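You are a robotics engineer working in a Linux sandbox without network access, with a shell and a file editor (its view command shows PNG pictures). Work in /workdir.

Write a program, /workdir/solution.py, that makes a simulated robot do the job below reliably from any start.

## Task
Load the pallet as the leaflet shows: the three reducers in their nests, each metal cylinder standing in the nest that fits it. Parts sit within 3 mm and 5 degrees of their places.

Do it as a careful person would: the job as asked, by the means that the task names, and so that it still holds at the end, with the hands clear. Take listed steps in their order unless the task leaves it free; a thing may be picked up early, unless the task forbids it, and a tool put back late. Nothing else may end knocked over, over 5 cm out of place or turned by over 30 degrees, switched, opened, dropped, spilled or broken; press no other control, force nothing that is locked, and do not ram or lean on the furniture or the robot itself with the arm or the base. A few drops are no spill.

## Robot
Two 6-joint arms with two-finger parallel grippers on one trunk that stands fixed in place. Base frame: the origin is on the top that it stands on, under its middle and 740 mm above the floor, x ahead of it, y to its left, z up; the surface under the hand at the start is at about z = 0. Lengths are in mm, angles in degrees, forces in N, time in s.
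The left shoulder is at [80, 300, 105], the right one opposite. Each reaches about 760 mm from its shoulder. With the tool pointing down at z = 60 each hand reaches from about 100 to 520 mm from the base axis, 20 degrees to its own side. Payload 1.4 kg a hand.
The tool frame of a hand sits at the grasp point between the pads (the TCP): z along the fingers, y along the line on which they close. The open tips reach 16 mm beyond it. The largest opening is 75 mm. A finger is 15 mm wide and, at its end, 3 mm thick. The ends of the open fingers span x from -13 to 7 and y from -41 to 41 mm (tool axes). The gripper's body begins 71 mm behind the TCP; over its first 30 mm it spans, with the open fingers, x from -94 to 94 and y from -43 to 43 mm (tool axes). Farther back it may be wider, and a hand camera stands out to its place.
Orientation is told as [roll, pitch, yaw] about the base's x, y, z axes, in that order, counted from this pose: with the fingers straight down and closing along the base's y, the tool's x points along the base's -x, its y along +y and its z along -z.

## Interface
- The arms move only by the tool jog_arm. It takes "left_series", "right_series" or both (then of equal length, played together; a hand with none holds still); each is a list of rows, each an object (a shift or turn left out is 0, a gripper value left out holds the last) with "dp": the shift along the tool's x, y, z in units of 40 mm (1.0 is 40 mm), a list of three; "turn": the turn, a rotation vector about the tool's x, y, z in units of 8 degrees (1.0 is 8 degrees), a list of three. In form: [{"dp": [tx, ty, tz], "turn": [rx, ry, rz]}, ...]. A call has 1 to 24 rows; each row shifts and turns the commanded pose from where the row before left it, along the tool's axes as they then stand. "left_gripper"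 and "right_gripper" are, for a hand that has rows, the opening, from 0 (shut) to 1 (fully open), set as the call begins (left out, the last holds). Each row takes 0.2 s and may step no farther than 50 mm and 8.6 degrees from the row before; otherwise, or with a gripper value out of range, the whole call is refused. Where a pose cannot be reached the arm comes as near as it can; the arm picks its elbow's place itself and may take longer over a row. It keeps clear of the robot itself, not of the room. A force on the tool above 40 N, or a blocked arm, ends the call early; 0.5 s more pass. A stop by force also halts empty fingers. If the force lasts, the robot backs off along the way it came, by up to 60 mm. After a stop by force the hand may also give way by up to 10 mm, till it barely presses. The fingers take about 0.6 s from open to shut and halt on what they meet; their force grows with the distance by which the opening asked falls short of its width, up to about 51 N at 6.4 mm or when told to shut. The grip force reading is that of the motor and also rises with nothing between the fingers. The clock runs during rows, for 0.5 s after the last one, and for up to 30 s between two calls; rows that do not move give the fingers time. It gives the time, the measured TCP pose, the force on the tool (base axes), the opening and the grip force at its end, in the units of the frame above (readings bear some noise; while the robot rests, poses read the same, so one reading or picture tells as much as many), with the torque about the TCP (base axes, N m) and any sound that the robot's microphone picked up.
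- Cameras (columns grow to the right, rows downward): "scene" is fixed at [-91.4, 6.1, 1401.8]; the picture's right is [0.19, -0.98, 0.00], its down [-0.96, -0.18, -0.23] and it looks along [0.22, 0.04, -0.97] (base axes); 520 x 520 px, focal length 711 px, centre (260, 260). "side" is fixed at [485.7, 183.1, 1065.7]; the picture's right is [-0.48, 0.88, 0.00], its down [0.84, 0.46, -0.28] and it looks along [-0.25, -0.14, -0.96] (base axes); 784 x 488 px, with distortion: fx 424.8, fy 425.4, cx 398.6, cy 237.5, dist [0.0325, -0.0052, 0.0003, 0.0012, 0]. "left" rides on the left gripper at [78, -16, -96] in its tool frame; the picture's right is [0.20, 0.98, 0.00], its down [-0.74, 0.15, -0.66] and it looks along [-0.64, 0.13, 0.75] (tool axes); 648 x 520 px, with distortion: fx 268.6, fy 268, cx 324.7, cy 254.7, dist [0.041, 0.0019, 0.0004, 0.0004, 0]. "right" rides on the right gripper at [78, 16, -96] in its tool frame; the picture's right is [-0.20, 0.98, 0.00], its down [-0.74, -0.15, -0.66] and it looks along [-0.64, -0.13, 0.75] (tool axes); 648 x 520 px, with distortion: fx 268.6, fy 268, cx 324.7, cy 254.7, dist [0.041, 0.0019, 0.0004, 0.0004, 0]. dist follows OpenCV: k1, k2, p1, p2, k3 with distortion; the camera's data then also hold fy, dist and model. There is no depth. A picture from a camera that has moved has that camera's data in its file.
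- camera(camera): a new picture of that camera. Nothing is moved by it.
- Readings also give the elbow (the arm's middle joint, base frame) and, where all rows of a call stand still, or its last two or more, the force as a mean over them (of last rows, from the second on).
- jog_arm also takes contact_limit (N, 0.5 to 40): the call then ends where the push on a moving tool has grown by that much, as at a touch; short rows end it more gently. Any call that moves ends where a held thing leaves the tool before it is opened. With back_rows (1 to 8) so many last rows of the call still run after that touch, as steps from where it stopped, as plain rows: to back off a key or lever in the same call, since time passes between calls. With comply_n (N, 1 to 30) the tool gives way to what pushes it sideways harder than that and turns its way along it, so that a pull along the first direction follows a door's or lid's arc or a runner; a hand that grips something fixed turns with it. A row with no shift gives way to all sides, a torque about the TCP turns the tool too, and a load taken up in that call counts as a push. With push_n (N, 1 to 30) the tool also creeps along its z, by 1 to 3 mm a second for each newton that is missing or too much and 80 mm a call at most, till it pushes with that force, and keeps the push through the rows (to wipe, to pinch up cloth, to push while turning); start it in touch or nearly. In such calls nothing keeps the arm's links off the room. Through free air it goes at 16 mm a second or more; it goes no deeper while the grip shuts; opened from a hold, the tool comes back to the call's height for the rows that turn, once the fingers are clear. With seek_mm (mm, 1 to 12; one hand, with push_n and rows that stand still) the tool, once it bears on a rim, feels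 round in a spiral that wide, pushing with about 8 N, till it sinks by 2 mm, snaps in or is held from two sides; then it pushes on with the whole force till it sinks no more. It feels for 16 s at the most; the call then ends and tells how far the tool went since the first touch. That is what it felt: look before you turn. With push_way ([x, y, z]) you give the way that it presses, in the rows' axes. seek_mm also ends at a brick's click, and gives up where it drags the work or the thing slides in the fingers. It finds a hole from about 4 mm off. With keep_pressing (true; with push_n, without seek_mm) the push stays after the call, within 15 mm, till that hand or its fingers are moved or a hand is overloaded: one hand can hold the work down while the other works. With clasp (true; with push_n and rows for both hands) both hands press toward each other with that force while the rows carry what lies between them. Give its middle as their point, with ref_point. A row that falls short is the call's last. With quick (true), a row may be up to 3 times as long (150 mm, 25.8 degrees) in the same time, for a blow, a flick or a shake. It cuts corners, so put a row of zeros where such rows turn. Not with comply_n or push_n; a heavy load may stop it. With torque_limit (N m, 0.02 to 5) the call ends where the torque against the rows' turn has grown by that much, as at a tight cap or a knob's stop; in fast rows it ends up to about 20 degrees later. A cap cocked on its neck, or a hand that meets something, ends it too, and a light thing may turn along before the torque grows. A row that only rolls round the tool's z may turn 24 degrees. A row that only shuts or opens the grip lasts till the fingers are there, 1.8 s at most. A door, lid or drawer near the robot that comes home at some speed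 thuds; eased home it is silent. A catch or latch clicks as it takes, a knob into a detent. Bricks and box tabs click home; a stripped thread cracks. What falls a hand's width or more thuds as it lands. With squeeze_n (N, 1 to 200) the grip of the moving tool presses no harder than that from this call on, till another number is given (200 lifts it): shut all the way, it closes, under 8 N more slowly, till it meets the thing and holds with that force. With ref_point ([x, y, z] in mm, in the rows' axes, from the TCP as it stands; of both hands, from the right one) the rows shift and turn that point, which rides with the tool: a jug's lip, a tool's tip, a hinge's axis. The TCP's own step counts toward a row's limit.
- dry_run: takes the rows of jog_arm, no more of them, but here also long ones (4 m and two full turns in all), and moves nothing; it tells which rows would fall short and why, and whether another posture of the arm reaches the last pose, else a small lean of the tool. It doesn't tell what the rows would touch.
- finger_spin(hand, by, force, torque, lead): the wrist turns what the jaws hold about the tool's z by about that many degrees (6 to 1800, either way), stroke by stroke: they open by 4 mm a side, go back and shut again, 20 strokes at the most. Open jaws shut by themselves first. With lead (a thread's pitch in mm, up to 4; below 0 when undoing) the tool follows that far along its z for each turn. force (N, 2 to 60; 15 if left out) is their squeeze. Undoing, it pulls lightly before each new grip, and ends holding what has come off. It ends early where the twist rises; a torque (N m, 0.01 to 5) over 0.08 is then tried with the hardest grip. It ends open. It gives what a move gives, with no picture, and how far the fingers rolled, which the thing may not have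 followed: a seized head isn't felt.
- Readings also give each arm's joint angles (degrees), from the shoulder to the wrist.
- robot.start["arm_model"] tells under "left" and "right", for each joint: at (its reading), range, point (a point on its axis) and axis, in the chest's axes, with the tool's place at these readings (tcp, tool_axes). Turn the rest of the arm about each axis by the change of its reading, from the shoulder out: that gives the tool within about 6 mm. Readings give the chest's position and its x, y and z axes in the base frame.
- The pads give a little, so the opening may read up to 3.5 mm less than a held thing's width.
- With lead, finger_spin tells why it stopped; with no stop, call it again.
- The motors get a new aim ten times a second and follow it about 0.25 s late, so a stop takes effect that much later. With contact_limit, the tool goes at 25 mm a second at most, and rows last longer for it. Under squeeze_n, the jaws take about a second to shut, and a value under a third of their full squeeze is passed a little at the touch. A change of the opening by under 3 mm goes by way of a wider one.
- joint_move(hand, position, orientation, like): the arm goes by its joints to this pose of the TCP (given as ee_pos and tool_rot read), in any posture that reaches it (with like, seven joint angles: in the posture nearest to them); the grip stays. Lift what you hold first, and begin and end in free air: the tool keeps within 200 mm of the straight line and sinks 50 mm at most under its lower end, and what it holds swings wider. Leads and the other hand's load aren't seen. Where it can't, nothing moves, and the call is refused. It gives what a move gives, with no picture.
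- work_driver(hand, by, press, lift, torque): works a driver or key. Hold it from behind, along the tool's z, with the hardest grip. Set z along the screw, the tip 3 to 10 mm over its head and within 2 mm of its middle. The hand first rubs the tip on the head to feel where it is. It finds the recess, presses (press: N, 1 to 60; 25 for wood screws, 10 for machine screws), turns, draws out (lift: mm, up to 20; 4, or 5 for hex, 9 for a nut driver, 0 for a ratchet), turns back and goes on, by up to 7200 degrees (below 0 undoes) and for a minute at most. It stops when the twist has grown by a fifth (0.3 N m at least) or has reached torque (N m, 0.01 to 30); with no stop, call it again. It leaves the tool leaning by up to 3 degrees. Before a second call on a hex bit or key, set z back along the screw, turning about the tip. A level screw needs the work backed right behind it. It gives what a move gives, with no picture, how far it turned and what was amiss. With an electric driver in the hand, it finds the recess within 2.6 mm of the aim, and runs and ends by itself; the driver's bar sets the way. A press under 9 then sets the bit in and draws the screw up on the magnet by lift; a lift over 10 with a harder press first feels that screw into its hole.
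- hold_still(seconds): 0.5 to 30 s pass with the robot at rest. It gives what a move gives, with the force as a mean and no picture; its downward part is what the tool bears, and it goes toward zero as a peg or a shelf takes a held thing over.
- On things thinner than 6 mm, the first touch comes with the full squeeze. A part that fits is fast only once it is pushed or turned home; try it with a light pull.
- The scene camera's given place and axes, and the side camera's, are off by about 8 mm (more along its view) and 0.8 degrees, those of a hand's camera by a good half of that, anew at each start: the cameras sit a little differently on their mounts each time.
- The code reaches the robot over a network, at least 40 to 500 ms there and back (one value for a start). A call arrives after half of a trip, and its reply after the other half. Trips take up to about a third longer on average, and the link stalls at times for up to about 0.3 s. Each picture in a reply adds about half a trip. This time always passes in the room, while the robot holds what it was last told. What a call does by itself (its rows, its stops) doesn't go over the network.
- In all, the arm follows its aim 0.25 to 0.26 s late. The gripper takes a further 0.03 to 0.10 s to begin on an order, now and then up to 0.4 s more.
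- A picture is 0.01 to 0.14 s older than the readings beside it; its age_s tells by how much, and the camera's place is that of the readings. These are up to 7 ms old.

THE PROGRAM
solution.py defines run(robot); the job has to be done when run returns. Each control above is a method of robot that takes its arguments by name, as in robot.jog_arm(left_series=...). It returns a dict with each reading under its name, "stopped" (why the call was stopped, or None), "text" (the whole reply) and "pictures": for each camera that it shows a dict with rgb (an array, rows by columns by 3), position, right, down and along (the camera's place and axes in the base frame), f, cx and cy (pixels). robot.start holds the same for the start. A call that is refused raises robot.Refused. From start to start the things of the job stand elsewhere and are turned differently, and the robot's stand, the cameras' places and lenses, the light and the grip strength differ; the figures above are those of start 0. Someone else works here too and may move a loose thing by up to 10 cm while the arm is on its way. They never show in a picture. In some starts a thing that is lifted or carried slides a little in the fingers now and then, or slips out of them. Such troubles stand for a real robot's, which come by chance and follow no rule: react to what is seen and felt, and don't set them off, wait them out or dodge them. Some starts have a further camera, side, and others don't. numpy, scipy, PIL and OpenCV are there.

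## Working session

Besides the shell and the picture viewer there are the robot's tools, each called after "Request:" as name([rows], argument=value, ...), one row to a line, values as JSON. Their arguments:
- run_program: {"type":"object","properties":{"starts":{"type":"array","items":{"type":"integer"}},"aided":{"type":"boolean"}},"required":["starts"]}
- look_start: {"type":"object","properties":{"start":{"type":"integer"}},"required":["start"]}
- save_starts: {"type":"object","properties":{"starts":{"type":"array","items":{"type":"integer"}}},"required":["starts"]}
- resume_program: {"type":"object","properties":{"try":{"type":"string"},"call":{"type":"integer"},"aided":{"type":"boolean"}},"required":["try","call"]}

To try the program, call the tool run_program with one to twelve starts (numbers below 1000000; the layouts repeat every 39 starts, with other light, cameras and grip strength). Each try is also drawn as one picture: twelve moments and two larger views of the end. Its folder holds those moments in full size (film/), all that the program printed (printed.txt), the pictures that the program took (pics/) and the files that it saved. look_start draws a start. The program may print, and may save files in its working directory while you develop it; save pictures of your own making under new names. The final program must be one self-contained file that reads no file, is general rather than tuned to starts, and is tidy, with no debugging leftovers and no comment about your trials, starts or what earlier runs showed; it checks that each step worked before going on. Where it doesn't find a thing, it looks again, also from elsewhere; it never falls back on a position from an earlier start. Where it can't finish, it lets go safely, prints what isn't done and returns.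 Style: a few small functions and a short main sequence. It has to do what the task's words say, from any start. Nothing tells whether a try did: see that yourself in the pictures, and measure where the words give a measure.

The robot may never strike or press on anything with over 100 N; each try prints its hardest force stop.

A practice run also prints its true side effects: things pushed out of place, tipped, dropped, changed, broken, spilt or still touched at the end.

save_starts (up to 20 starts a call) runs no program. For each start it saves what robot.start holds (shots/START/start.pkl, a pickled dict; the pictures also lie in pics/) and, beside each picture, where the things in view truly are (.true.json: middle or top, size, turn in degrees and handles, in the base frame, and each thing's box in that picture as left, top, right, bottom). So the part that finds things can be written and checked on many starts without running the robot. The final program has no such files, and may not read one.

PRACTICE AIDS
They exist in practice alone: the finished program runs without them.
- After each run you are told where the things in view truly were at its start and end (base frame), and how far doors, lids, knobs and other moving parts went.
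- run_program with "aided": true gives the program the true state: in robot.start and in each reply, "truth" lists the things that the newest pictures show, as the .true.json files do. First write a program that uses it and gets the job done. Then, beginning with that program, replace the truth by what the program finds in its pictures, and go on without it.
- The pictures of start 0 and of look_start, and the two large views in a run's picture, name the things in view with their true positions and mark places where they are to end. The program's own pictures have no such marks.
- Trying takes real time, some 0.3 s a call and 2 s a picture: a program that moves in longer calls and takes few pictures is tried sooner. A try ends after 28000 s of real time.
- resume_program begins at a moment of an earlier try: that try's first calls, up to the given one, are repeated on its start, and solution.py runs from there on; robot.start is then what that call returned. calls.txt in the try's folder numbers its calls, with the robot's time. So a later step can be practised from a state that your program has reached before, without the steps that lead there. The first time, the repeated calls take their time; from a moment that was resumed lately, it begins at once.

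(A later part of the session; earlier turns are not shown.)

View /workdir/view/a.png

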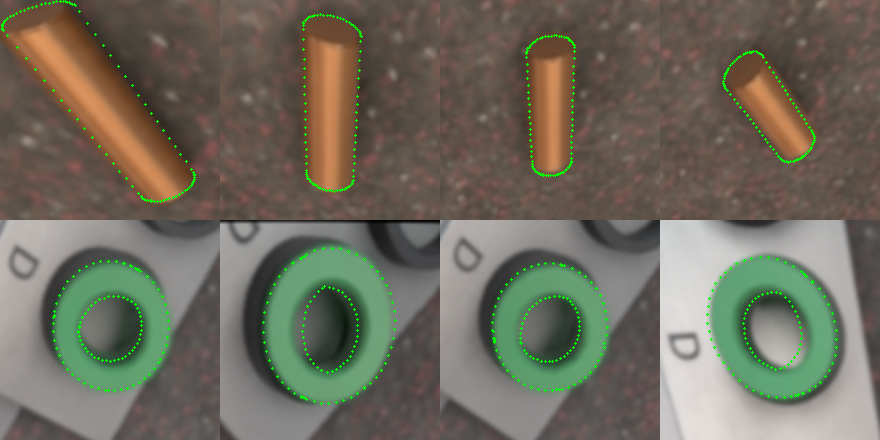

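```bash
cd /workdir && ls src dev && wc -l src/*.py && cat src/00*.py src/10*.py src/20*.py
```

```text
dev:
arm.py
build.sh
cal1.pkl
cal1.py
cal2.py
cal3.py
cam.py
ed.py
exp2.py
exp3.py
exp_base.py
fing.py
fr.py
geo.py
geo2.py
ik.py
kin.py
leaf.py
m.py
mont.py
parts.py
replay.py
sol.py
summ.py
t_a.py
t_bar.py
t_bias.py
t_cal.py
t_cal2.py
t_cal3.py
t_collect.py
t_cover.py
t_crop.py
t_joint.py
t_loc.py
t_map.py
t_mask.py
t_moves.py
t_one.py
t_pallet.py
t_parts.py
t_pic.py
t_plan.py
t_set.py
t_true.py
tail_dev.py
tail_dry.py
tail_survey.py
tri.py
walls.py

src:
10_geometry.py
20_shapes.py
30_view.py
40_finding.py
50_arm.py
60_cell.py
70_survey.py
80_planning.py
85_handling.py
90_main.py
  121 src/10_geometry.py
  177 src/20_shapes.py
  143 src/30_view.py
  117 src/40_finding.py
  164 src/50_arm.py
  133 src/60_cell.py
  172 src/70_survey.py
   88 src/80_planning.py
  199 src/85_handling.py
   50 src/90_main.py
 1364 total
"""Loads the pallet as its leaflet shows.

Both hand cameras are first calibrated on the pallet's nests. Each part is then found by its outline and
colour, gripped, lined up over its nest by sight, lowered in and checked. Lengths are in mm, angles in degrees.
"""
from copy import copy
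from dataclasses import dataclass
from functools import partial

import cv2
import numpy as np
from scipy.ndimage import map_coordinates, maximum_filter
from scipy.optimize import least_squares
from scipy.spatial.distance import cdist
from scipy.spatial.transform import Rotation

inv, norm = np.linalg.inv, np.linalg.norm


# ---------------------------------------------------------------- poses

def pose(position=(0, 0, 0), turn=(0, 0, 0)):
    """The 4 x 4 pose with this position and rotation vector."""
    result = np.eye(4)
    result[:3, :3] = cv2.Rodrigues(np.radians(np.asarray(turn, float)))[0]
    result[:3, 3] = position
    return result


def flat_pose(x, y, yaw=0.0, z=0.0):
    return pose((x, y, z), (0, 0, yaw))


def rotation_vector(frame):
    return Rotation.from_matrix(frame[:3, :3]).as_rotvec(degrees=True)


def apply(frame, points):
    return np.asarray(points) @ frame[:3, :3].T + frame[:3, 3]


def bearing(vector):
    return np.degrees(np.arctan2(vector[1], vector[0]))


def unit(vectors):
    return vectors / (norm(vectors, axis=-1, keepdims=True) + 1e-9)


def lean(frame):
    """How far a frame's z is from pointing up."""
    return np.degrees(np.arccos(np.clip(frame[2, 2], -1, 1)))


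def pointing(position, axis):
    """The pose whose z is this axis and whose y is level."""
    return pose(position, (0, 0, bearing(axis))) @ pose(turn=(0, np.degrees(np.arccos(np.clip(axis[2], -1, 1))), 0))


# ---------------------------------------------------------------- the arms' kinematics

SIDES = {"left": 1, "right": -1}
FINGERS_DOWN = np.diag([-1.0, 1, -1, 1])
LOWEST = np.array([-148, -88, 2, -88, 2, -118.0])
HIGHEST = np.array([173, 118, 175, 88, 178, 118.0])
SHOULDER_OUT, UPPER_ARM, FOREARM, WRIST_DROP = 20.0, 264.0, (245.0, 60.0), 74.0
WRIST_IN_TOOL = np.array([-44.0, 0, -166.3])


def arm_base(side):
    return np.array([60.0, 300.0 * SIDES[side], 105.0])


def tool_pose(position, yaw, tilt):
    """Fingers down, turned by yaw, and leaning so that they point ahead by tilt."""
    return pose(position, (0, 0, yaw)) @ pose(turn=(0, -tilt, 0)) @ FINGERS_DOWN


def links(side, joints):
    """The frames of shoulder, elbow, forearm's end, wrist and tool."""
    sign = SIDES[side]
    shoulder = pose(arm_base(side), (0, 0, -sign * joints[0])) @ pose((SHOULDER_OUT, 0, 0), (0, joints[1], 0))
    elbow = shoulder @ pose((0, 0, UPPER_ARM), (0, joints[2] - 90, 0))
    forearm = elbow @ pose((FOREARM[0], 0, FOREARM[1]), (0, joints[3] - 90, 0))
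    wrist = forearm @ pose((0, 0, -WRIST_DROP), (sign * (joints[4] - 90), 0, 0))
    tool = wrist @ pose(turn=(0, 0, sign * joints[5])) @ FINGERS_DOWN @ pose(-WRIST_IN_TOOL)
    return shoulder, elbow, forearm, wrist, tool


def forward(side, joints):
    return links(side, joints)[-1]


def inverse(side, tool):
    """The joint angles for a tool pose; they are NaN where it is too far away."""
    sign = SIDES[side]
    wrist = apply(tool, WRIST_IN_TOOL) - arm_base(side)
    swing = bearing(wrist)
    in_plane = flat_pose(0, 0, -swing) @ tool
    pitch, sway = np.arctan2(-in_plane[0, 2], -in_plane[2, 2]), np.degrees(np.arcsin(in_plane[1, 2]))
    roll = bearing((pose(turn=(-sway, 0, 0)) @ pose(turn=(0, -np.degrees(pitch), 0)) @ in_plane @ FINGERS_DOWN)[:, 0])
    out = norm(wrist[:2]) - SHOULDER_OUT + WRIST_DROP * np.sin(pitch)
    up = wrist[2] + WRIST_DROP * np.cos(pitch)
    forearm = np.hypot(*FOREARM)
    cosine = (out ** 2 + up ** 2 - UPPER_ARM ** 2 - forearm ** 2) / (2 * UPPER_ARM * forearm)
    if abs(cosine) > 1:
        return np.full(6, np.nan)
    bend = np.arccos(cosine)
    shoulder = np.degrees(np.arctan2(out, up) - np.arctan2(forearm * np.sin(bend), UPPER_ARM + forearm * cosine))
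    elbow = np.degrees(bend + np.arctan2(FOREARM[1], FOREARM[0]))
    return np.array([-sign * swing, shoulder, elbow, np.degrees(pitch) + 180 - shoulder - elbow,
                     90 + sign * sway, sign * roll])


def joint_room(joints):
    """How far the joints are from their stops and the elbow from being straight; negative if out of reach."""
    if np.isnan(joints).any():
        return -90.0
    return min((joints - LOWEST).min(), (HIGHEST - joints).min(), (joints[2] - 24) / 2)


# ---------------------------------------------------------------- the things of the job
# A tube is (x, y, inner radius, outer radius, bottom, top) in its thing's frame, whose origin is on the table.
# An outline is an array of edge points, each with its place, its tangent and the way out of the material.

UP = np.array([0, 0, 1.0])
PLATE_TOP, NEST_TOP, NEST_BORE, NEST_RADIUS, CHAMFER = 14.0, 32.0, 25.7, 33.4, 2.0
PLATE_LENGTH, PLATE_WIDTH, BAR_WIDTH, BAR_TOP = 385.0, 109.4, 24.0, 32.0
NESTS = {letter: np.array([-116.5 + 83 * i, 8.0, PLATE_TOP]) for i, letter in enumerate("ABCD")}
BAR, YELLOW = np.array([(BAR_WIDTH / 2 - PLATE_LENGTH / 2, y, BAR_TOP) for y in (-45, 0, 45)]), (35, 62)
SIDE_GRIP = 40.0    # the fingers' angle to a part's axis from which on they hold it from the side
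LEAFLET_WIDTH, LEAFLET_DEPTH, LEAFLET_HEIGHT, LEAFLET_LEAN = 420.0, 193.0, 265.0, 138.0


@dataclass(frozen=True)
class Part:
    name: str
    nest: str
    radius: float
    height: float
    rim: float           # how high the rim of its hole is above the plate
    hue: tuple = None    # from, to; None for grey metal
    bore: float = 0.0    # radius of a reducer's hole

    @property
    def opening(self):
        return min(2 * self.radius + 22, OPEN)

    @property
    def body(self):
        """The length of its widest stretch, which for a reducer is the flange, and the height of that one's middle."""
        length = self.height - self.rim if self.bore else self.height
        return length, self.height - length / 2

    def grip(self, tilt):
        """The pose of the tool that holds this part. From above, the finger tips stay clear of the rim when it is
        seated; from the side, they stay clear of the table when it lies."""
        if tilt < SIDE_GRIP:
            tip = (max(self.rim + (2 if self.bore else 4), self.height - 30) + 6 * abs(np.sin(np.radians(tilt)))) * UP
        else:
            past = min(self.radius - 6, 10)
            tip = (past, 0, self.height - min(self.body[0] / 2, 16) - past / np.tan(np.radians(tilt)))
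        return tool_pose(tip, 0, tilt) @ pose(-FINGER_TIP)

    def ends_up(self, frame):
        """The poses that look like frame: a cylinder is the same either way round."""
        return [frame] if self.bore else [frame, self.turned_over(frame)]

    def turned_over(self, frame):
        return frame @ pose(2 * self.body[1] * UP, (0, 180, 0))

    def outline(self, eye):
        return silhouette(self.tubes, eye)

    def all_edges(self, eye):
        return silhouette(self.tubes, eye, since=0)

    def rims(self, count=8):
        return np.concatenate([circle(z * UP, self.radius, count=count)[:, 0] for z in (0, self.height)])

    @property
    def tubes(self):
        top, radius, bore = self.height, self.radius, self.bore
        if bore:
            return np.array([(0, 0, bore, 24, 0, 1), (0, 0, bore, 25, 1, 18), (0, 0, bore, radius, 18, top - CHAMFER),
                             (0, 0, bore + CHAMFER, radius, top - CHAMFER, top)])
        return np.array([(0, 0, 0, radius - 1, 0, 1), (0, 0, 0, radius, 1, top - 1), (0, 0, 0, radius - 1, top - 1, top)])

    @property
    def seated_tubes(self):
        x, y, z = NESTS[self.nest]
        return self.tubes + (x, y, 0, 0, z, z)


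# In the order of the leaflet's steps; nest A is the one beside the yellow bar.
PARTS = [Part("blue reducer", "A", 29, 32, rim=18, hue=(195, 250), bore=20.7),
         Part("red reducer", "B", 29, 32, rim=18, hue=(-20, 12), bore=13.2),
         Part("green reducer", "D", 29, 32, rim=18, hue=(105, 170), bore=16.7),
         Part("steel cylinder", "A", 20, 58, rim=32),
         Part("copper cylinder", "B", 12.5, 75, rim=32, hue=(10, 32)),
         Part("aluminium cylinder", "C", 25, 70, rim=18),
         Part("brass cylinder", "D", 16, 65, rim=32, hue=(32, 62))]
NEST_TUBES = np.array([(x, y, NEST_BORE + widened, NEST_RADIUS, bottom, top) for x, y, _ in NESTS.values()
                       for widened, bottom, top in ((0, PLATE_TOP, NEST_TOP - CHAMFER),
                                                    (CHAMFER, NEST_TOP - CHAMFER, NEST_TOP))])


def circle(centre, radius, outward=(1, 1), count=48, span=360):
    """A level arc around the x axis' direction; outward gives the way out as (radial, up)."""
    angles = np.radians((np.arange(count) + 0.5) / count * span - span / 2)
    radial = np.c_[np.cos(angles), np.sin(angles), np.zeros(count)]
    return np.stack([centre + radius * radial, np.cross(UP, radial), outward[0] * radial + outward[1] * UP], 1)


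def segment(start, end, outward, count):
    start, end = np.array(start, float), np.array(end, float)
    places = start + (np.arange(count)[:, None] + 0.5) / count * (end - start)
    return np.stack(np.broadcast_arrays(places, unit(end - start), np.array(outward, float)), 1)


def crosses(points, eye, tubes, since=0.0):
    """Which lines from these points to the eye pass through a tube; since < 0 prolongs them behind the points."""
    x, y, inner, outer, bottom, top = np.reshape(tubes, (-1, 6)).T[:, :, None]
    dx, dy, dz = (eye - points).T + 1e-9
    x, y = points[:, 0] - x, points[:, 1] - y
    ends = (bottom - points[:, 2]) / dz, (top - points[:, 2]) / dz
    first, last = np.maximum(np.minimum(*ends), since), np.minimum(np.maximum(*ends), 1)
    nearest = np.clip(-(x * dx + y * dy) / (dx ** 2 + dy ** 2), first, last)
    at_first, at_last, least = (np.hypot(x + t * dx, y + t * dy) for t in (first, last, nearest))
    return ((first < last) & (least < outer) & (np.maximum(at_first, at_last) > inner)).any(0)


def silhouette(tubes, eye, since=-1.0):
    """The edges at which these tubes stand out against the background; with since = 0, all their visible edges."""
    edges = []
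    for x, y, inner, outer, bottom, top in tubes:
        for radius, outward in ((outer, 1), (inner, -1))[:2 if inner else 1]:
            edges += [circle((x, y, bottom), radius, (outward, -1)), circle((x, y, top), radius, (outward, 1))]
        to_eye = eye[:2] - (x, y)
        if norm(to_eye) > outer and top - bottom > 5:
            for turn in np.array([-1, 1]) * np.arccos(outer / norm(to_eye)) + np.radians(bearing(to_eye)):
                out = np.array([np.cos(turn), np.sin(turn), 0])
                edges.append(segment(outer * out + (x, y, bottom), outer * out + (x, y, top), out, int(top - bottom) // 4))
    edges = np.concatenate(edges)
    return edges[~crosses(edges[:, 0] + 0.05 * edges[:, 2], eye, tubes, since)]


def exposed(edges, eye, load):
    """Those of these edges that neither the nests nor the parts in them hide."""
    tubes = np.concatenate([NEST_TUBES] + [part.seated_tubes for part in load])
    return edges[~crosses(edges[:, 0] + 0.05 * edges[:, 2] + 0.1 * UP, eye, tubes)]


def seated_outline(eye, part, load):
    """The outline of what stands out of a part's nest, in the pallet's frame."""
    tubes = part.seated_tubes[-2:] * (1, 1, 0, 1, 1, 1)
    return exposed(silhouette(tubes, eye), eye, load)


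def pallet_outline(eye, load=()):
    """The nests with the reducers in them, the plate's far edges and the bar's foot; the plate is the brighter side."""
    end, half, bar = PLATE_LENGTH / 2, PLATE_WIDTH / 2, BAR_WIDTH - PLATE_LENGTH / 2
    edges = [silhouette(NEST_TUBES, eye)] + [seated_outline(eye, part, []) for part in load if part.bore]
    for y in (-half, half):
        if eye[1] * np.sign(y) < half:
            edges.append(segment((bar, y, PLATE_TOP), (end, y, PLATE_TOP), (0, -np.sign(y), 0), 40))
    if eye[0] < end:
        edges.append(segment((end, -half, PLATE_TOP), (end, half, PLATE_TOP), (-1, 0, 0), 12))
    if eye[0] > bar:
        edges.append(segment((bar, -half, PLATE_TOP), (bar, half, PLATE_TOP), (1, 0, 0), 12))
    return exposed(np.concatenate(edges), eye, load)


# The finger's cross-sections in the tool frame: z, x of its front edge, thickness. Its back edge is straight.
FINGER_BACK, FINGER_TIP, OPEN = 7.7, np.array([2.0, 0, 16]), 75.0
FINGER = np.array([(12.3, -7.2, 1.8), (6.3, -12.9, 2.9), (-3.7, -20.8, 4.6), (-13.7, -27.4, 6.3), (-28.7, -37.7, 12.2),
                   (-52, -68, 24), (-71, -94, 24)])
GRIPPER_BODY = np.array([(x, y, z) for x in (-94, -60, -25, 10) for y in (-45, -15, 15, 45) for z in (-69, -105)])
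# The robot's camera post with its foot, and the arms' feet.
FIXTURES = np.array([(0, 0, 0, 52, 0, 110), (0, 0, 0, 28, 0, 900), (60, 300, 0, 48, 0, 150), (60, -300, 0, 48, 0, 150)])


def finger_corners(width, sign):
    """The four corners of each cross-section of one finger."""
    return np.array([[(x, sign * (width / 2 + y), z) for x in (FINGER_BACK, front) for y in (0, thickness)]
                     for z, front, thickness in FINGER])


def finger_outline(width):
    edges = []
    for sign in (-1, 1):
        corners = finger_corners(width, sign)
        edges.append(segment(corners[0, 0], corners[0, 1], (1, 0, 1), 3))
        for near, far in zip(corners[:4], corners[1:5]):
            edges += [segment(near[1], far[1], (0, sign, 0), 6), segment(near[2], far[2], (0, -sign, 0), 6)]
    return np.concatenate(edges)

cat: 'src/00*.py': No such file or directory
```

```bash
cd /workdir && cat src/30*.py src/40*.py
```

```text
# ---------------------------------------------------------------- pictures

@dataclass
class Fit:
    frame: np.ndarray     # the pose at which the outline lies on the picture's edges
    share: float          # how much of the visible outline found its edge
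    count: int            # how many of its points did
    weight: np.ndarray    # information matrix of a small shift and turn of that pose


def camera_pose(picture):
    frame = pose(picture["position"])
    axes = np.array([picture["right"], picture["down"], picture["along"]])
    frame[:3, :3] = Rotation.from_matrix(axes.T).as_matrix()
    return frame


class View:
    """An undistorted picture, the pose of its camera and a mask of what the robot itself hides in it."""

    def __init__(self, picture):
        self.focal = np.array([picture["f"], picture.get("fy", picture["f"])])
        self.centre = np.array([picture["cx"], picture["cy"]])
        matrix = np.array([[self.focal[0], 0, self.centre[0]], [0, self.focal[1], self.centre[1]], [0, 0, 1]])
        distortion = np.array(picture.get("dist", np.zeros(5)), float)
        rgb = np.asarray(picture["rgb"], np.float32)
        self.image = cv2.GaussianBlur(cv2.undistort(rgb, matrix, distortion), (0, 0), 0.6)
        inside = cv2.undistort(np.ones(rgb.shape[:2], np.uint8), matrix, distortion)
        self.hidden = 1 - cv2.erode(inside, np.ones((7, 7)), borderValue=0)
        self.pose = camera_pose(picture)

    @property
    def eye(self):
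        return self.pose[:3, 3]

    def pixels(self, points):
        local = apply(inv(self.pose), points)
        depth = np.maximum(local[..., 2:], 1e-3)
        return np.clip(local[..., :2] / depth * self.focal + self.centre, -1e4, 1e4)

    def sample(self, layer, pixels):
        """The layer's values at the nearest pixels; the picture's border stands for all beyond it."""
        index = np.rint(pixels).astype(int)
        return layer[index[..., 1].clip(0, layer.shape[0] - 1), index[..., 0].clip(0, layer.shape[1] - 1)]

    def shows(self, points):
        return self.sample(self.hidden, self.pixels(points)) == 0

    def hide(self, corners, margin=3):
        """Masks the convex body with these corners."""
        corners = np.reshape(corners, (-1, 3))
        corners = corners[apply(inv(self.pose), corners)[:, 2] > 15]
        if len(corners) > 2:
            hull = cv2.convexHull(self.pixels(corners).astype(np.int32))
            cv2.fillConvexPoly(self.hidden, hull, 1)
            cv2.polylines(self.hidden, [hull], True, 1, 2 * margin + 1)

    def project(self, edges):
        """Pixels and outward normals of an outline given in the base frame."""
        pixels = self.pixels(edges[..., 0, :])
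        along = unit(self.pixels(edges[..., 0, :] + 0.1 * edges[..., 1, :]) - pixels)
        normals = along[..., ::-1] * (-1, 1)
        outward = self.pixels(edges[..., 0, :] + 0.1 * edges[..., 2, :]) - pixels
        return pixels, normals * np.where((outward * normals).sum(-1, keepdims=True) < 0, -1, 1)

    def edge_field(self, blur):
        """Each pixel's edge direction as a doubled angle, near 1 in size on clean edges of any contrast."""
        shade = np.log(self.image + 25)
        gradient = cv2.Sobel(shade, -1, 1, 0, scale=1 / 8) + 1j * cv2.Sobel(shade, -1, 0, 1, scale=1 / 8)
        square = (gradient ** 2).mean(2)
        layers = cv2.GaussianBlur(np.dstack([square.real, square.imag, (abs(gradient) ** 2).mean(2)]), (0, 0), 1)
        field = cv2.GaussianBlur(layers[..., :2] / (layers[..., 2:] + 0.02 ** 2), (0, 0), blur)
        return (field[..., 0] + 1j * field[..., 1]) * (1 - self.hidden)

    def agreement(self, field, edges):
        """For each point of an outline, how well the picture's edges run along it, and whether it is in view."""
        pixels = self.pixels(edges[..., 0, :])
        along = unit(self.pixels(edges[..., 0, :] + edges[..., 1, :]) - pixels)
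        agrees = -(self.sample(field, pixels) * (along[..., 0] - 1j * along[..., 1]) ** 2).real
        return agrees, self.sample(self.hidden, pixels) == 0

    def search(self, outline, frame, pivot, ranges, blur):
        """The pose near frame at which the outline agrees best; ranges lists the shifts and turns about pivot to try."""
        changes = np.stack(np.meshgrid(*ranges), -1).reshape(-1, 6)
        frames = np.array([pivot @ pose(by[:3], by[3:]) @ inv(pivot) @ frame for by in changes])
        edges, field = outline(apply(inv(frame), self.eye)), self.edge_field(blur)
        return frames[np.argmax([self.agreement(field, placed(tried, edges))[0].sum() for tried in frames])]

    def nearest_edges(self, pixels, normals, reach, signed):
        """How far along each normal the best edge lies, and its contrast. Signed edges get brighter outward."""
        steps = np.arange(-reach - 1, reach + 1.1, 0.5)
        across = normals[:, None, None, ::-1] * (-1, 1) * np.arange(-2, 3)[:, None]
        places = pixels[:, None, None] + normals[:, None, None] * steps[:, None, None] + across
        profile = np.stack([map_coordinates(layer, [places[..., 1], places[..., 0]], order=1, mode="nearest").mean(2)
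                            for layer in np.moveaxis(self.image, 2, 0)], -1)
        slope, steps = profile[:, 2:] - profile[:, :-2], steps[1:-1]
        slope = slope.mean(2) if signed else norm(slope, axis=2) / np.sqrt(3)
        peaks = (slope[:, 1:-1] >= slope[:, :-2]) & (slope[:, 1:-1] >= slope[:, 2:])
        best = np.argmax(peaks * slope[:, 1:-1] * np.exp(-(steps[1:-1] / reach) ** 2), 1) + 1
        before, peak, after = (slope[np.arange(len(best)), best + i] for i in (-1, 0, 1))
        shift = np.clip((before - after) / np.minimum(before - 2 * peak + after, -1e-6) / 4, -0.5, 0.5)
        return steps[best] + shift, peak * peaks.any(1)

    def fit(self, outline, frame, doubt, pivot=None, reaches=(6, 4, 3, 2, 2), signed=False, in_front=()):
        """Moves a thing from frame till its outline lies on the picture's edges.

        outline gives the edges for an eye in the thing's frame. doubt tells how far frame may be off, as shifts
        along and turns about the axes of pivot. in_front lists tubes in the base frame that may hide it.
        """
        pivot = frame if pivot is None else pivot
        doubt, change = np.array(doubt, float), np.zeros(6)

        def moved(by):
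            return pivot @ pose(by[:3], by[3:]) @ inv(pivot) @ frame

        for reach in reaches:
            local = outline(apply(inv(moved(change)), self.eye))
            edges = placed(moved(change), local)
            pixels, normals = self.project(edges)
            seen = (self.sample(self.hidden, pixels) == 0) & ~crosses(edges[:, 0], self.eye, in_front)
            if seen.sum() < 12:
                return Fit(frame, 0.0, 0, np.zeros((6, 6)))
            points, pixels, normals = local[seen, 0], pixels[seen], normals[seen]
            offsets, contrast = self.nearest_edges(pixels, normals, reach, signed)
            slopes = np.stack([((self.pixels(apply(moved(change + 0.01 * step), points)) - pixels) * normals).sum(1)
                               for step in np.eye(6)], 1) / 0.01
            step, misses = np.zeros(6), offsets
            for scale in np.geomspace(reach, max(reach / 5, 0.5), 6):
                weights = np.clip((contrast - 2) / 6, 0, 1) / (1 + (misses / scale) ** 2) ** 2 / max(scale, 0.7) ** 2
                weight = slopes.T * weights @ slopes
                step = np.linalg.solve(weight + np.diag(doubt ** -2), slopes.T @ (weights * offsets) - change / doubt ** 2)
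                misses = offsets - slopes @ step
            change += step
        found = (abs(misses) < 0.8) & (contrast > 3)
        return Fit(moved(change), found.mean(), found.sum(), weight)


def placed(frame, edges):
    result = edges @ frame[:3, :3].T
    result[..., 0, :] += frame[:3, 3]
    return result


# ---------------------------------------------------------------- finding things on the table

CELL = 5.0
TABLE = np.stack(np.meshgrid(np.arange(-60, 760, CELL), np.arange(-800, 800, CELL), 0, indexing="ij"), -1)[:, :, 0]


def sketch(radius, length, bore):
    """The main edges of a round thing about its middle, for an eye on its +x and +z side."""
    end = length / 2 * UP
    edges = [circle(end, radius, count=16), circle(-end, radius, count=8, span=160)]
    edges += [segment((0, y, 0) - end, (0, y, 0) + end, UP, int(length) // 10) for y in (-radius, radius)]
    return np.concatenate(edges + [circle(end, bore, count=12)] * (bore > 0))


def facing(view, middles, axes, vectors):
    """Copies of these vectors, one for each middle, with their z along its axis and with x and z facing the camera."""
    to_eye = view.eye - middles
    z = axes * np.sign((axes * to_eye).sum(1, keepdims=True))
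    y = unit(np.cross(z, to_eye))
    turns = np.array([np.cross(y, z), y, z], np.float32)
    return np.moveaxis(np.tensordot(vectors.astype(np.float32), turns, 1), -2, 0)


def edge_score(view, edges, middles, axes=UP, blur=1.0):
    """How well the picture shows this sketch about each middle, from 0 to 1."""
    edges = facing(view, middles, axes, edges[:, :2])
    edges[:, :, 0] += middles[:, None]
    agrees, seen = view.agreement(view.edge_field(blur), edges)
    return np.maximum(agrees.sum(1) / np.maximum(seen.sum(1), 0.7 * seen.shape[1]), 0)


def coloured(view, hue):
    """Which pixels have a clear colour within this range of hues, or none if the range is None."""
    shade, saturation, _ = cv2.split(cv2.cvtColor(view.image + 5, cv2.COLOR_RGB2HSV))
    if hue is None:
        return saturation < 0.3
    return ((shade - hue[0]) % 360 < hue[1] - hue[0]) & (saturation > 0.35)


def best_match(pattern, yaws):
    """The best score and flat pose of a pattern of (layer over the table, points at which to read it)."""
    matches = []
    for yaw in yaws:
        score = sum(np.roll(layer, -np.rint(shift[:2] / CELL).astype(int), (0, 1))
                    for layer, points in pattern for shift in apply(flat_pose(0, 0, yaw), points))
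        matches.append((score.max(), *TABLE.reshape(-1, 3)[score.argmax(), :2], yaw))
    score, *place = max(matches)
    return score, flat_pose(*place)


def guess_pallet(view):
    """Where a picture best shows four nests in a row with the yellow bar at their end; a full match scores 5.5."""
    rings = np.zeros(TABLE.shape[:2], np.float32)
    seen = view.shows(TABLE + NEST_TOP * UP)
    ring = sketch(NEST_RADIUS, NEST_TOP - PLATE_TOP, NEST_BORE + 1)
    rings[seen] = edge_score(view, ring, TABLE[seen] + (NEST_TOP + PLATE_TOP) / 2 * UP)
    yellow = view.sample(coloured(view, YELLOW), view.pixels(TABLE + BAR_TOP * UP)) & seen
    yellow = cv2.blur(maximum_filter(yellow.astype(np.float32), 3), (3, 3))
    return best_match([(maximum_filter(rings, 3), list(NESTS.values())), (yellow / 2, BAR)], range(0, 360, 3))


def find_leaflet(views):
    """The middle of the leaflet's foot: from all sides its leaning face is bright, and the room around it is dark."""
    pattern, half = [], LEAFLET_WIDTH / 2
    for z, inside, outside in ((0, [], np.linspace(-half, half, 12)), (8, np.linspace(8 - half, half - 8, 12), []),
                               *((z, [8 - half, 0, half - 8], [-8 - half, 8 + half]) for z in (30, 70, 110, 160))):
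        pixels = [view.pixels(TABLE + z * UP) for view in views]
        seen = np.array([view.sample(view.hidden, at) == 0 for view, at in zip(views, pixels)])
        shade = np.array([view.sample(np.log(view.image.min(2) + 25), at) for view, at in zip(views, pixels)])
        layer = ((shade - np.log(100)) * seen).sum(0) / (seen.sum(0) + 1)
        x = z * LEAFLET_LEAN / LEAFLET_HEIGHT if z else -8
        pattern += [(sign * layer, [(x, y, z) for y in ys]) for sign, ys in ((1, inside), (-1, outside)) if len(ys)]
    return best_match(pattern, range(-45, 46))[1]


def colour_score(view, part, middles, axes):
    """The share of a part's end and side that has its colour, were its body about each middle."""
    end = part.body[0] / 2 * UP
    points = [circle(end, (part.radius + part.bore) / 2, count=5)]
    points += [circle(share * end, part.radius, count=2, span=120) for share in (-0.5, 0.4)]
    pixels = view.pixels(facing(view, middles, axes, np.concatenate(points)[:, 0]) + middles[:, None])
    seen = view.sample(view.hidden, pixels) == 0
    return (view.sample(coloured(view, part.hue), pixels) & seen).sum(1) / np.maximum(seen.sum(1), 1)


def likeness(view, part, middles, axes=UP, blur=1.0):
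    """How much the picture looks as if this part's body were about each middle, from 0 to 1."""
    axes = np.broadcast_to(axes, middles.shape)
    score = colour_score(view, part, middles, axes)
    likely = score > 0.4
    score[likely] *= edge_score(view, sketch(part.radius, part.body[0], part.bore), middles[likely], axes[likely], blur)
    return score * likely


def find_standing(views, part, free):
    """The best score of a part that stands upright on a free spot of the table, and that spot."""
    total, weights = np.zeros(free.shape), np.full(free.shape, 0.2)
    for view in views:
        weight, score = np.zeros(free.shape), np.zeros(free.shape)
        weight[free] = view.sight(TABLE[free])
        score[weight > 0] = likeness(view, part, TABLE[weight > 0] + part.body[1] * UP)
        total += weight * (score + 2 * maximum_filter(score, 3)) / 3
        weights += weight
    return (total / weights).max(), TABLE.reshape(-1, 3)[(total / weights).argmax()]


def evidence(views, part, middles, axes, blur):
    """For each pose of a part's body, its mean likeness in those pictures that show it."""
    total, weights = np.zeros(len(middles)), np.full(len(middles), 0.2)
    for view in views:
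        weight = view.sight(middles - 25 * UP)
        weights += weight
        for chunk in np.array_split(np.flatnonzero(weight), len(middles) // 40000 + 1):
            total[chunk] += weight[chunk] * likeness(view, part, middles[chunk], axes[chunk], blur)
    return total / weights
```

```bash
cd /workdir && cat src/50*.py src/60*.py
```

```text
# ---------------------------------------------------------------- moving an arm

FRICTION = np.array([0.45, 1.25, 1.2, 1.35, 1.2, 1.2])    # how far each joint trails its command
ROW_SHIFT, ROW_TURN = 30.0, 5.5


class Trouble(Exception):
    """A step did not go as it should."""


class Arm:
    """One arm. Joint angles here are the true ones, that is the readings plus their calibrated offsets."""

    def __init__(self, robot, side):
        self.robot, self.side = robot, side
        self.offsets = np.zeros(6)
        self.lag = np.array([-FRICTION, FRICTION])    # command minus reading, after moving down and up
        self.empty_lag = self.lag
        self.read(robot.start)
        self.command = forward(side, self.readings)
        self.given_mount = inv(self.command) @ camera_pose(robot.start["pictures"][side])
        self.mount = self.given_mount
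        self.part = self.held = None                  # what it holds, and the pose of that in the tool frame
        self.first_view = HandView(robot.start["pictures"][side], self)

    @property
    def joints(self):
        return self.readings + self.offsets

    @property
    def tool(self):
        return forward(self.side, self.joints)

    def read(self, reply):
        tool = pose(reply[self.side + "_ee_pos"])
        tool[:3, :3] = Rotation.from_euler("xyz", reply[self.side + "_tool_rot"], degrees=True).as_matrix()
        self.readings = inverse(self.side, tool @ FINGERS_DOWN)
        self.opening = reply[self.side + "_grip_width"]

    def holds(self, part):
        return -5 < self.opening - 2 * part.radius < 2

    def series(self, commands):
        """The rows that lead from the commanded pose through these joint readings."""
        tools = [self.command] + [forward(self.side, joints) for joints in commands]
        steps = [inv(before) @ after for before, after in zip(tools, tools[1:])]
        return {self.side + "_series": [{"dp": (step[:3, 3] / 40).tolist(), "turn": (rotation_vector(step) / 8).tolist()}
                                        for step in steps]}

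    def allows(self, poses):
        """Whether the arm would pass through these joint angles without shying away from the robot's body."""
        return "would fall short" not in self.robot.dry_run(**self.series(np.array(poses) - self.offsets))["text"]

    def jog(self, commands):
        for first in range(0, len(commands), 24):
            batch = commands[first:first + 24]
            reply = self.robot.jog_arm(**self.series(batch))
            self.command = forward(self.side, batch[-1])
            self.read(reply)
            if reply["stopped"]:
                self.command_present_pose()
            if self.part and not self.holds(self.part):
                raise Trouble(f"the {self.part.name} slipped out of the fingers")
            if reply["stopped"]:
                raise Trouble(f"the {self.side} arm was {reply['stopped']}")

    def command_present_pose(self):
        """After a stop the commanded pose is unknown, so it is set anew."""
        self.command = forward(self.side, self.readings + self.lag.mean(0))
        angles = Rotation.from_matrix((self.command @ FINGERS_DOWN)[:3, :3]).as_euler("xyz", degrees=True)
        self.read(self.robot.joint_move(hand=self.side, position=self.command[:3, 3].tolist(),
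                                        orientation=angles.tolist(), like=np.insert(self.readings, 2, 0).tolist()))

    def set_opening(self, opening):
        self.read(self.robot.jog_arm(**{self.side + "_gripper": min(opening / OPEN, 1)},
                                     **{self.side + "_series": [{"dp": [0, 0, 0]}]}))

    def move(self, joints, pace=1.0, free=True):
        """Goes to these joint angles, leading each joint by its lag; in free air it learns the lags from its miss."""
        if self.room(joints) < 0:
            raise Trouble(f"a pose is out of the {self.side} arm's reach")
        start, goal = self.readings, joints - self.offsets
        way = goal - start
        rising, moving, each = (way > 0).astype(int), np.tanh(abs(way) / 0.1), np.arange(6)
        rest = self.lag.mean(0)
        lead = rest + (self.lag[rising, each] - rest) * moving
        steps = [inv(forward(self.side, start + way * t)) @ forward(self.side, start + way * (t + 0.1))
                 for t in (0, 0.45, 0.9)]
        length = 10 * max(max(norm(step[:3, 3]) / ROW_SHIFT, norm(rotation_vector(step)) / ROW_TURN) for step in steps)
        shares = np.linspace(0, 1, int(length / pace) + 3)[1:]
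        self.jog([start + lead + way * share for share in shares] + [goal + lead, goal + rest])
        miss = np.clip(goal - self.readings, -2, 2) * moving * free
        self.lag[rising, each] += 0.9 * miss
        self.lag[1 - rising, each] += 0.3 * miss * (abs(way) > 0.5)

    def reach(self, joints, tolerance, pace=0.5):
        """Moves to these joint angles, and again while the tool misses its place by more than tolerance."""
        for _ in range(3):
            self.move(joints, pace)
            if norm((self.tool - forward(self.side, joints))[:3, 3]) < tolerance:
                break

    def room(self, joints):
        return joint_room(joints - self.offsets)

    def raised(self, tool, height):
        """The joint angles for the tool that much higher, leaning outward as far as it must to get there."""
        position = tool[:3, 3]
        axis = unit(np.cross(position - arm_base(self.side), UP))
        for angle in range(0, 30, 4):
            joints = inverse(self.side, pose(position + height * UP, angle * axis) @ pose(-position) @ tool)
            if self.room(joints) > 3:
                break
        return joints

    def look(self):
        picture = self.robot.camera(camera=self.side)["pictures"][self.side]
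        self.readings = inverse(self.side, camera_pose(picture) @ inv(self.given_mount))
        return HandView(picture, self)

    def sight(self, joints, points):
        """How well the camera would see these points from there, from 0 to 1."""
        view = copy(self.first_view)
        view.pose = forward(self.side, joints) @ self.mount
        return view.sight(points)

    def spheres(self, joints, opening, loaded=True):
        """Centres and radii of spheres that fill forearm, hand and what that holds."""
        _, elbow, forearm, wrist, tool = links(self.side, joints)
        fingers = np.concatenate([finger_corners(opening, sign) for sign in (-1, 1)])
        hand = np.concatenate([np.linspace(fingers[:, :2], fingers[:, 2:], 5).reshape(-1, 3), GRIPPER_BODY,
                               [(x, y * (opening / 2 + 1), FINGER_TIP[2]) for x in (-4, FINGER_BACK) for y in (-1, 1)]])
        if self.part and loaded:
            hand = np.concatenate([hand, apply(self.held, self.part.rims())])
        stalk = np.linspace(self.mount[:3, 3], (-44, 0, -125), 4)
        return np.concatenate([np.c_[np.linspace(elbow[:3, 3], forearm[:3, 3], 5), np.full(5, 50)],
                               np.c_[apply(wrist, [(0, 0, 0), (45, 0, 0)]), (45, 45)],
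                               np.c_[apply(tool, stalk), (22, 15, 15, 40)],
                               np.c_[apply(tool, hand), np.zeros(len(hand))]])


class HandView(View):
    def __init__(self, picture, arm):
        super().__init__(picture)
        self.arm, self.readings, self.opening, self.border = arm, arm.readings, arm.opening, self.hidden
        self.update()

    def update(self):
        """Places the camera, and masks the gripper, by the arm's present calibration."""
        self.tool = forward(self.arm.side, self.readings + self.arm.offsets)
        self.pose, self.hidden = self.tool @ self.arm.mount, self.border.copy()
        for sign in (-1, 1):
            corners = apply(self.tool, finger_corners(self.opening, sign))
            for section in range(len(corners) - 1):
                self.hide(corners[section:section + 2])
        self.hide(apply(self.tool, GRIPPER_BODY))

    def sight(self, points):
        """How well the picture shows what stands at these points, from 0 to 1."""
        whole = self.shows(points[:, None] + [(0, 0, 60), (20, 0, 0), (-20, 0, 0), (0, 20, 0), (0, -20, 0)]).all(1)
        free = ~crosses(points + 20 * UP, self.eye, FIXTURES)
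        return whole * free * np.clip((750 - norm(points - self.eye, axis=1)) / 520, 0, 1) ** 2


# ---------------------------------------------------------------- the workplace, and ways through it

PARKED = np.array([0, -42, 116, 82, 90, 0.0])
# Shoulder, elbow and wrist angles that hold the hand high, from near the arm's foot to far out.
FOLDED, HALFWAY, UNFOLDED = np.array([(-35, 110, 82.0), (-3, 94, 76), (26, 65, 70)])
SAFE_GAP = 20.0


def tucked(joints):
    return np.r_[joints[0], FOLDED, 90, joints[5]]


def box_gaps(points, frame, low, high):
    local = apply(inv(frame), points)
    return np.maximum(low - local, local - high).max(1)


def balls(points, radius):
    return np.insert(np.reshape(points, (-1, 3)), 3, radius, axis=1)


class Cell:
    """The two arms and what is known of the things around them."""

    def __init__(self, robot):
        self.robot = robot
        self.arms = [Arm(robot, side) for side in SIDES]
        self.pallet = self.leaflet = None
        self.places = {}     # the pose of each part that is not in a hand
        self.seated = []
        self.widths = dict.fromkeys(SIDES, 450.0)    # how far to either side the room is known to be free
        self.random = np.random.default_rng(0)

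    def other(self, arm):
        return self.arms[self.arms[0] is arm]

    def nearest_arm(self, point):
        return self.arms[int(point[1] < 0)]

    def seat(self, part):
        return self.pallet @ pose(NESTS[part.nest])

    def own_nest(self, part):
        """A part, its nest and what is in that."""
        return [part, part.nest, *(other for other in self.seated if other.nest == part.nest)]

    def note(self, part, frame):
        self.places[part] = frame
        side = self.nearest_arm(frame[:3, 3]).side
        self.widths[side] = max(self.widths[side], abs(frame[1, 3]) + 130)

    def tubes(self, but=()):
        """Upright tubes around the parts and nests."""
        tubes = []
        for part, frame in self.places.items():
            if part not in but:
                rims = apply(frame, part.rims())
                middle = rims.mean(0)[:2]
                tubes.append((*middle, 0, norm(rims[:, :2] - middle, axis=1).max(), rims[:, 2].min(), rims[:, 2].max()))
        if self.pallet is not None:
            tubes += [(*apply(self.pallet, nest)[:2], 0, NEST_RADIUS, PLATE_TOP, NEST_TOP)
                      for letter, nest in NESTS.items() if letter not in but]
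        return np.reshape(tubes, (-1, 6))

    def gaps(self, spheres, but=()):
        """How far each sphere is from the nearest thing that stands in the room."""
        points = spheres[:, :3]
        gaps = [np.maximum(np.hypot(points[:, 0] - x, points[:, 1] - y) - radius, points[:, 2] - top)
                for x, y, _, radius, _, top in np.concatenate([FIXTURES, self.tubes(but)])]
        if self.pallet is not None:
            low = (-PLATE_LENGTH / 2, -PLATE_WIDTH / 2, -99)
            gaps += [box_gaps(points, self.pallet, low, (x, PLATE_WIDTH / 2, z))
                     for x, z in ((PLATE_LENGTH / 2, PLATE_TOP), (BAR_WIDTH - PLATE_LENGTH / 2, BAR_TOP))]
        if self.leaflet is not None:
            half = LEAFLET_WIDTH / 2
            face = apply(inv(self.leaflet), points) @ unit(np.array([-LEAFLET_HEIGHT, 0, LEAFLET_LEAN]))
            box = box_gaps(points, self.leaflet, (0, -half, -99), (LEAFLET_DEPTH, half, LEAFLET_HEIGHT))
            gaps.append(np.maximum(face, box) - 5)
        return np.min(gaps, 0) - spheres[:, 3]

    def clearance(self, arm, joints, opening=OPEN, but=(), loaded=True):
        """The least gap between the arm and anything else; above the table, 10 mm are added to its height."""
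        spheres = arm.spheres(joints, opening, loaded)
        other = self.other(arm).spheres(self.other(arm).joints, OPEN)
        apart = cdist(spheres[:, :3], other[:, :3]) - spheres[:, 3:] - other[:, 3]
        wall = self.widths[arm.side] - abs(spheres[:, 1]) - spheres[:, 3]
        height = (spheres[:, 2] - spheres[:, 3]).min()
        return min(self.gaps(spheres, but).min(), apart.min(), wall.min(), height + 10 * (height > 0))

    def travel(self, arm, goal):
        """Takes the raised hand to these joint angles; where the direct way is tight, it folds in first."""
        start = arm.joints

        def least_gap(stops):
            way = np.concatenate([np.linspace(*pair, 10)[1:] for pair in zip([start] + stops, stops)])
            return min(self.clearance(arm, joints, arm.opening) for joints in way)

        routes = [[goal], [tucked(start), goal], [tucked(goal), goal], [tucked(start), tucked(goal), goal]]
        route = max(routes, key=lambda stops: min(least_gap(stops), SAFE_GAP) - len(stops))
        if least_gap(route) < 0:
            raise Trouble(f"the {arm.side} arm has no free way")
        for joints in route:
            arm.move(joints)

    def park(self, arm):
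        if abs(arm.joints - PARKED).max() > 8:
            self.travel(arm, PARKED)

    def look_around(self, arm, points, count, choice=300):
        """Pictures from those of many high poses that together show these points best."""
        self.park(self.other(arm))
        farthest, outward = (HALFWAY, -15) if self.leaflet is None else (UNFOLDED, -70)
        draws = self.random.uniform((outward, 0, 60, -105), (70, 1, 120, 105), (choice, 4))
        poses = [np.r_[swing, FOLDED + (farthest - FOLDED) * out, sway, roll] for swing, out, sway, roll in draws]
        poses = [joints for joints in poses if self.clearance(arm, joints) > SAFE_GAP]
        sights = np.array([arm.sight(joints, points) for joints in poses])
        chosen, unseen = [], np.ones(len(points))
        for _ in range(count):
            best = np.argmax(sights @ unseen)
            chosen.append(poses[best])
            unseen *= 1 - 0.7 * sights[best]
            sights[best] = 0
        views = []
        while chosen:
            self.travel(arm, chosen.pop(np.argmin(norm(np.array(chosen) - arm.joints, axis=1))))
            views.append(arm.look())
        return views

    def fixed_views(self):
        return [View(self.robot.camera(camera=name)["pictures"][name])
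                for name in self.robot.start["pictures"] if name not in SIDES]
```

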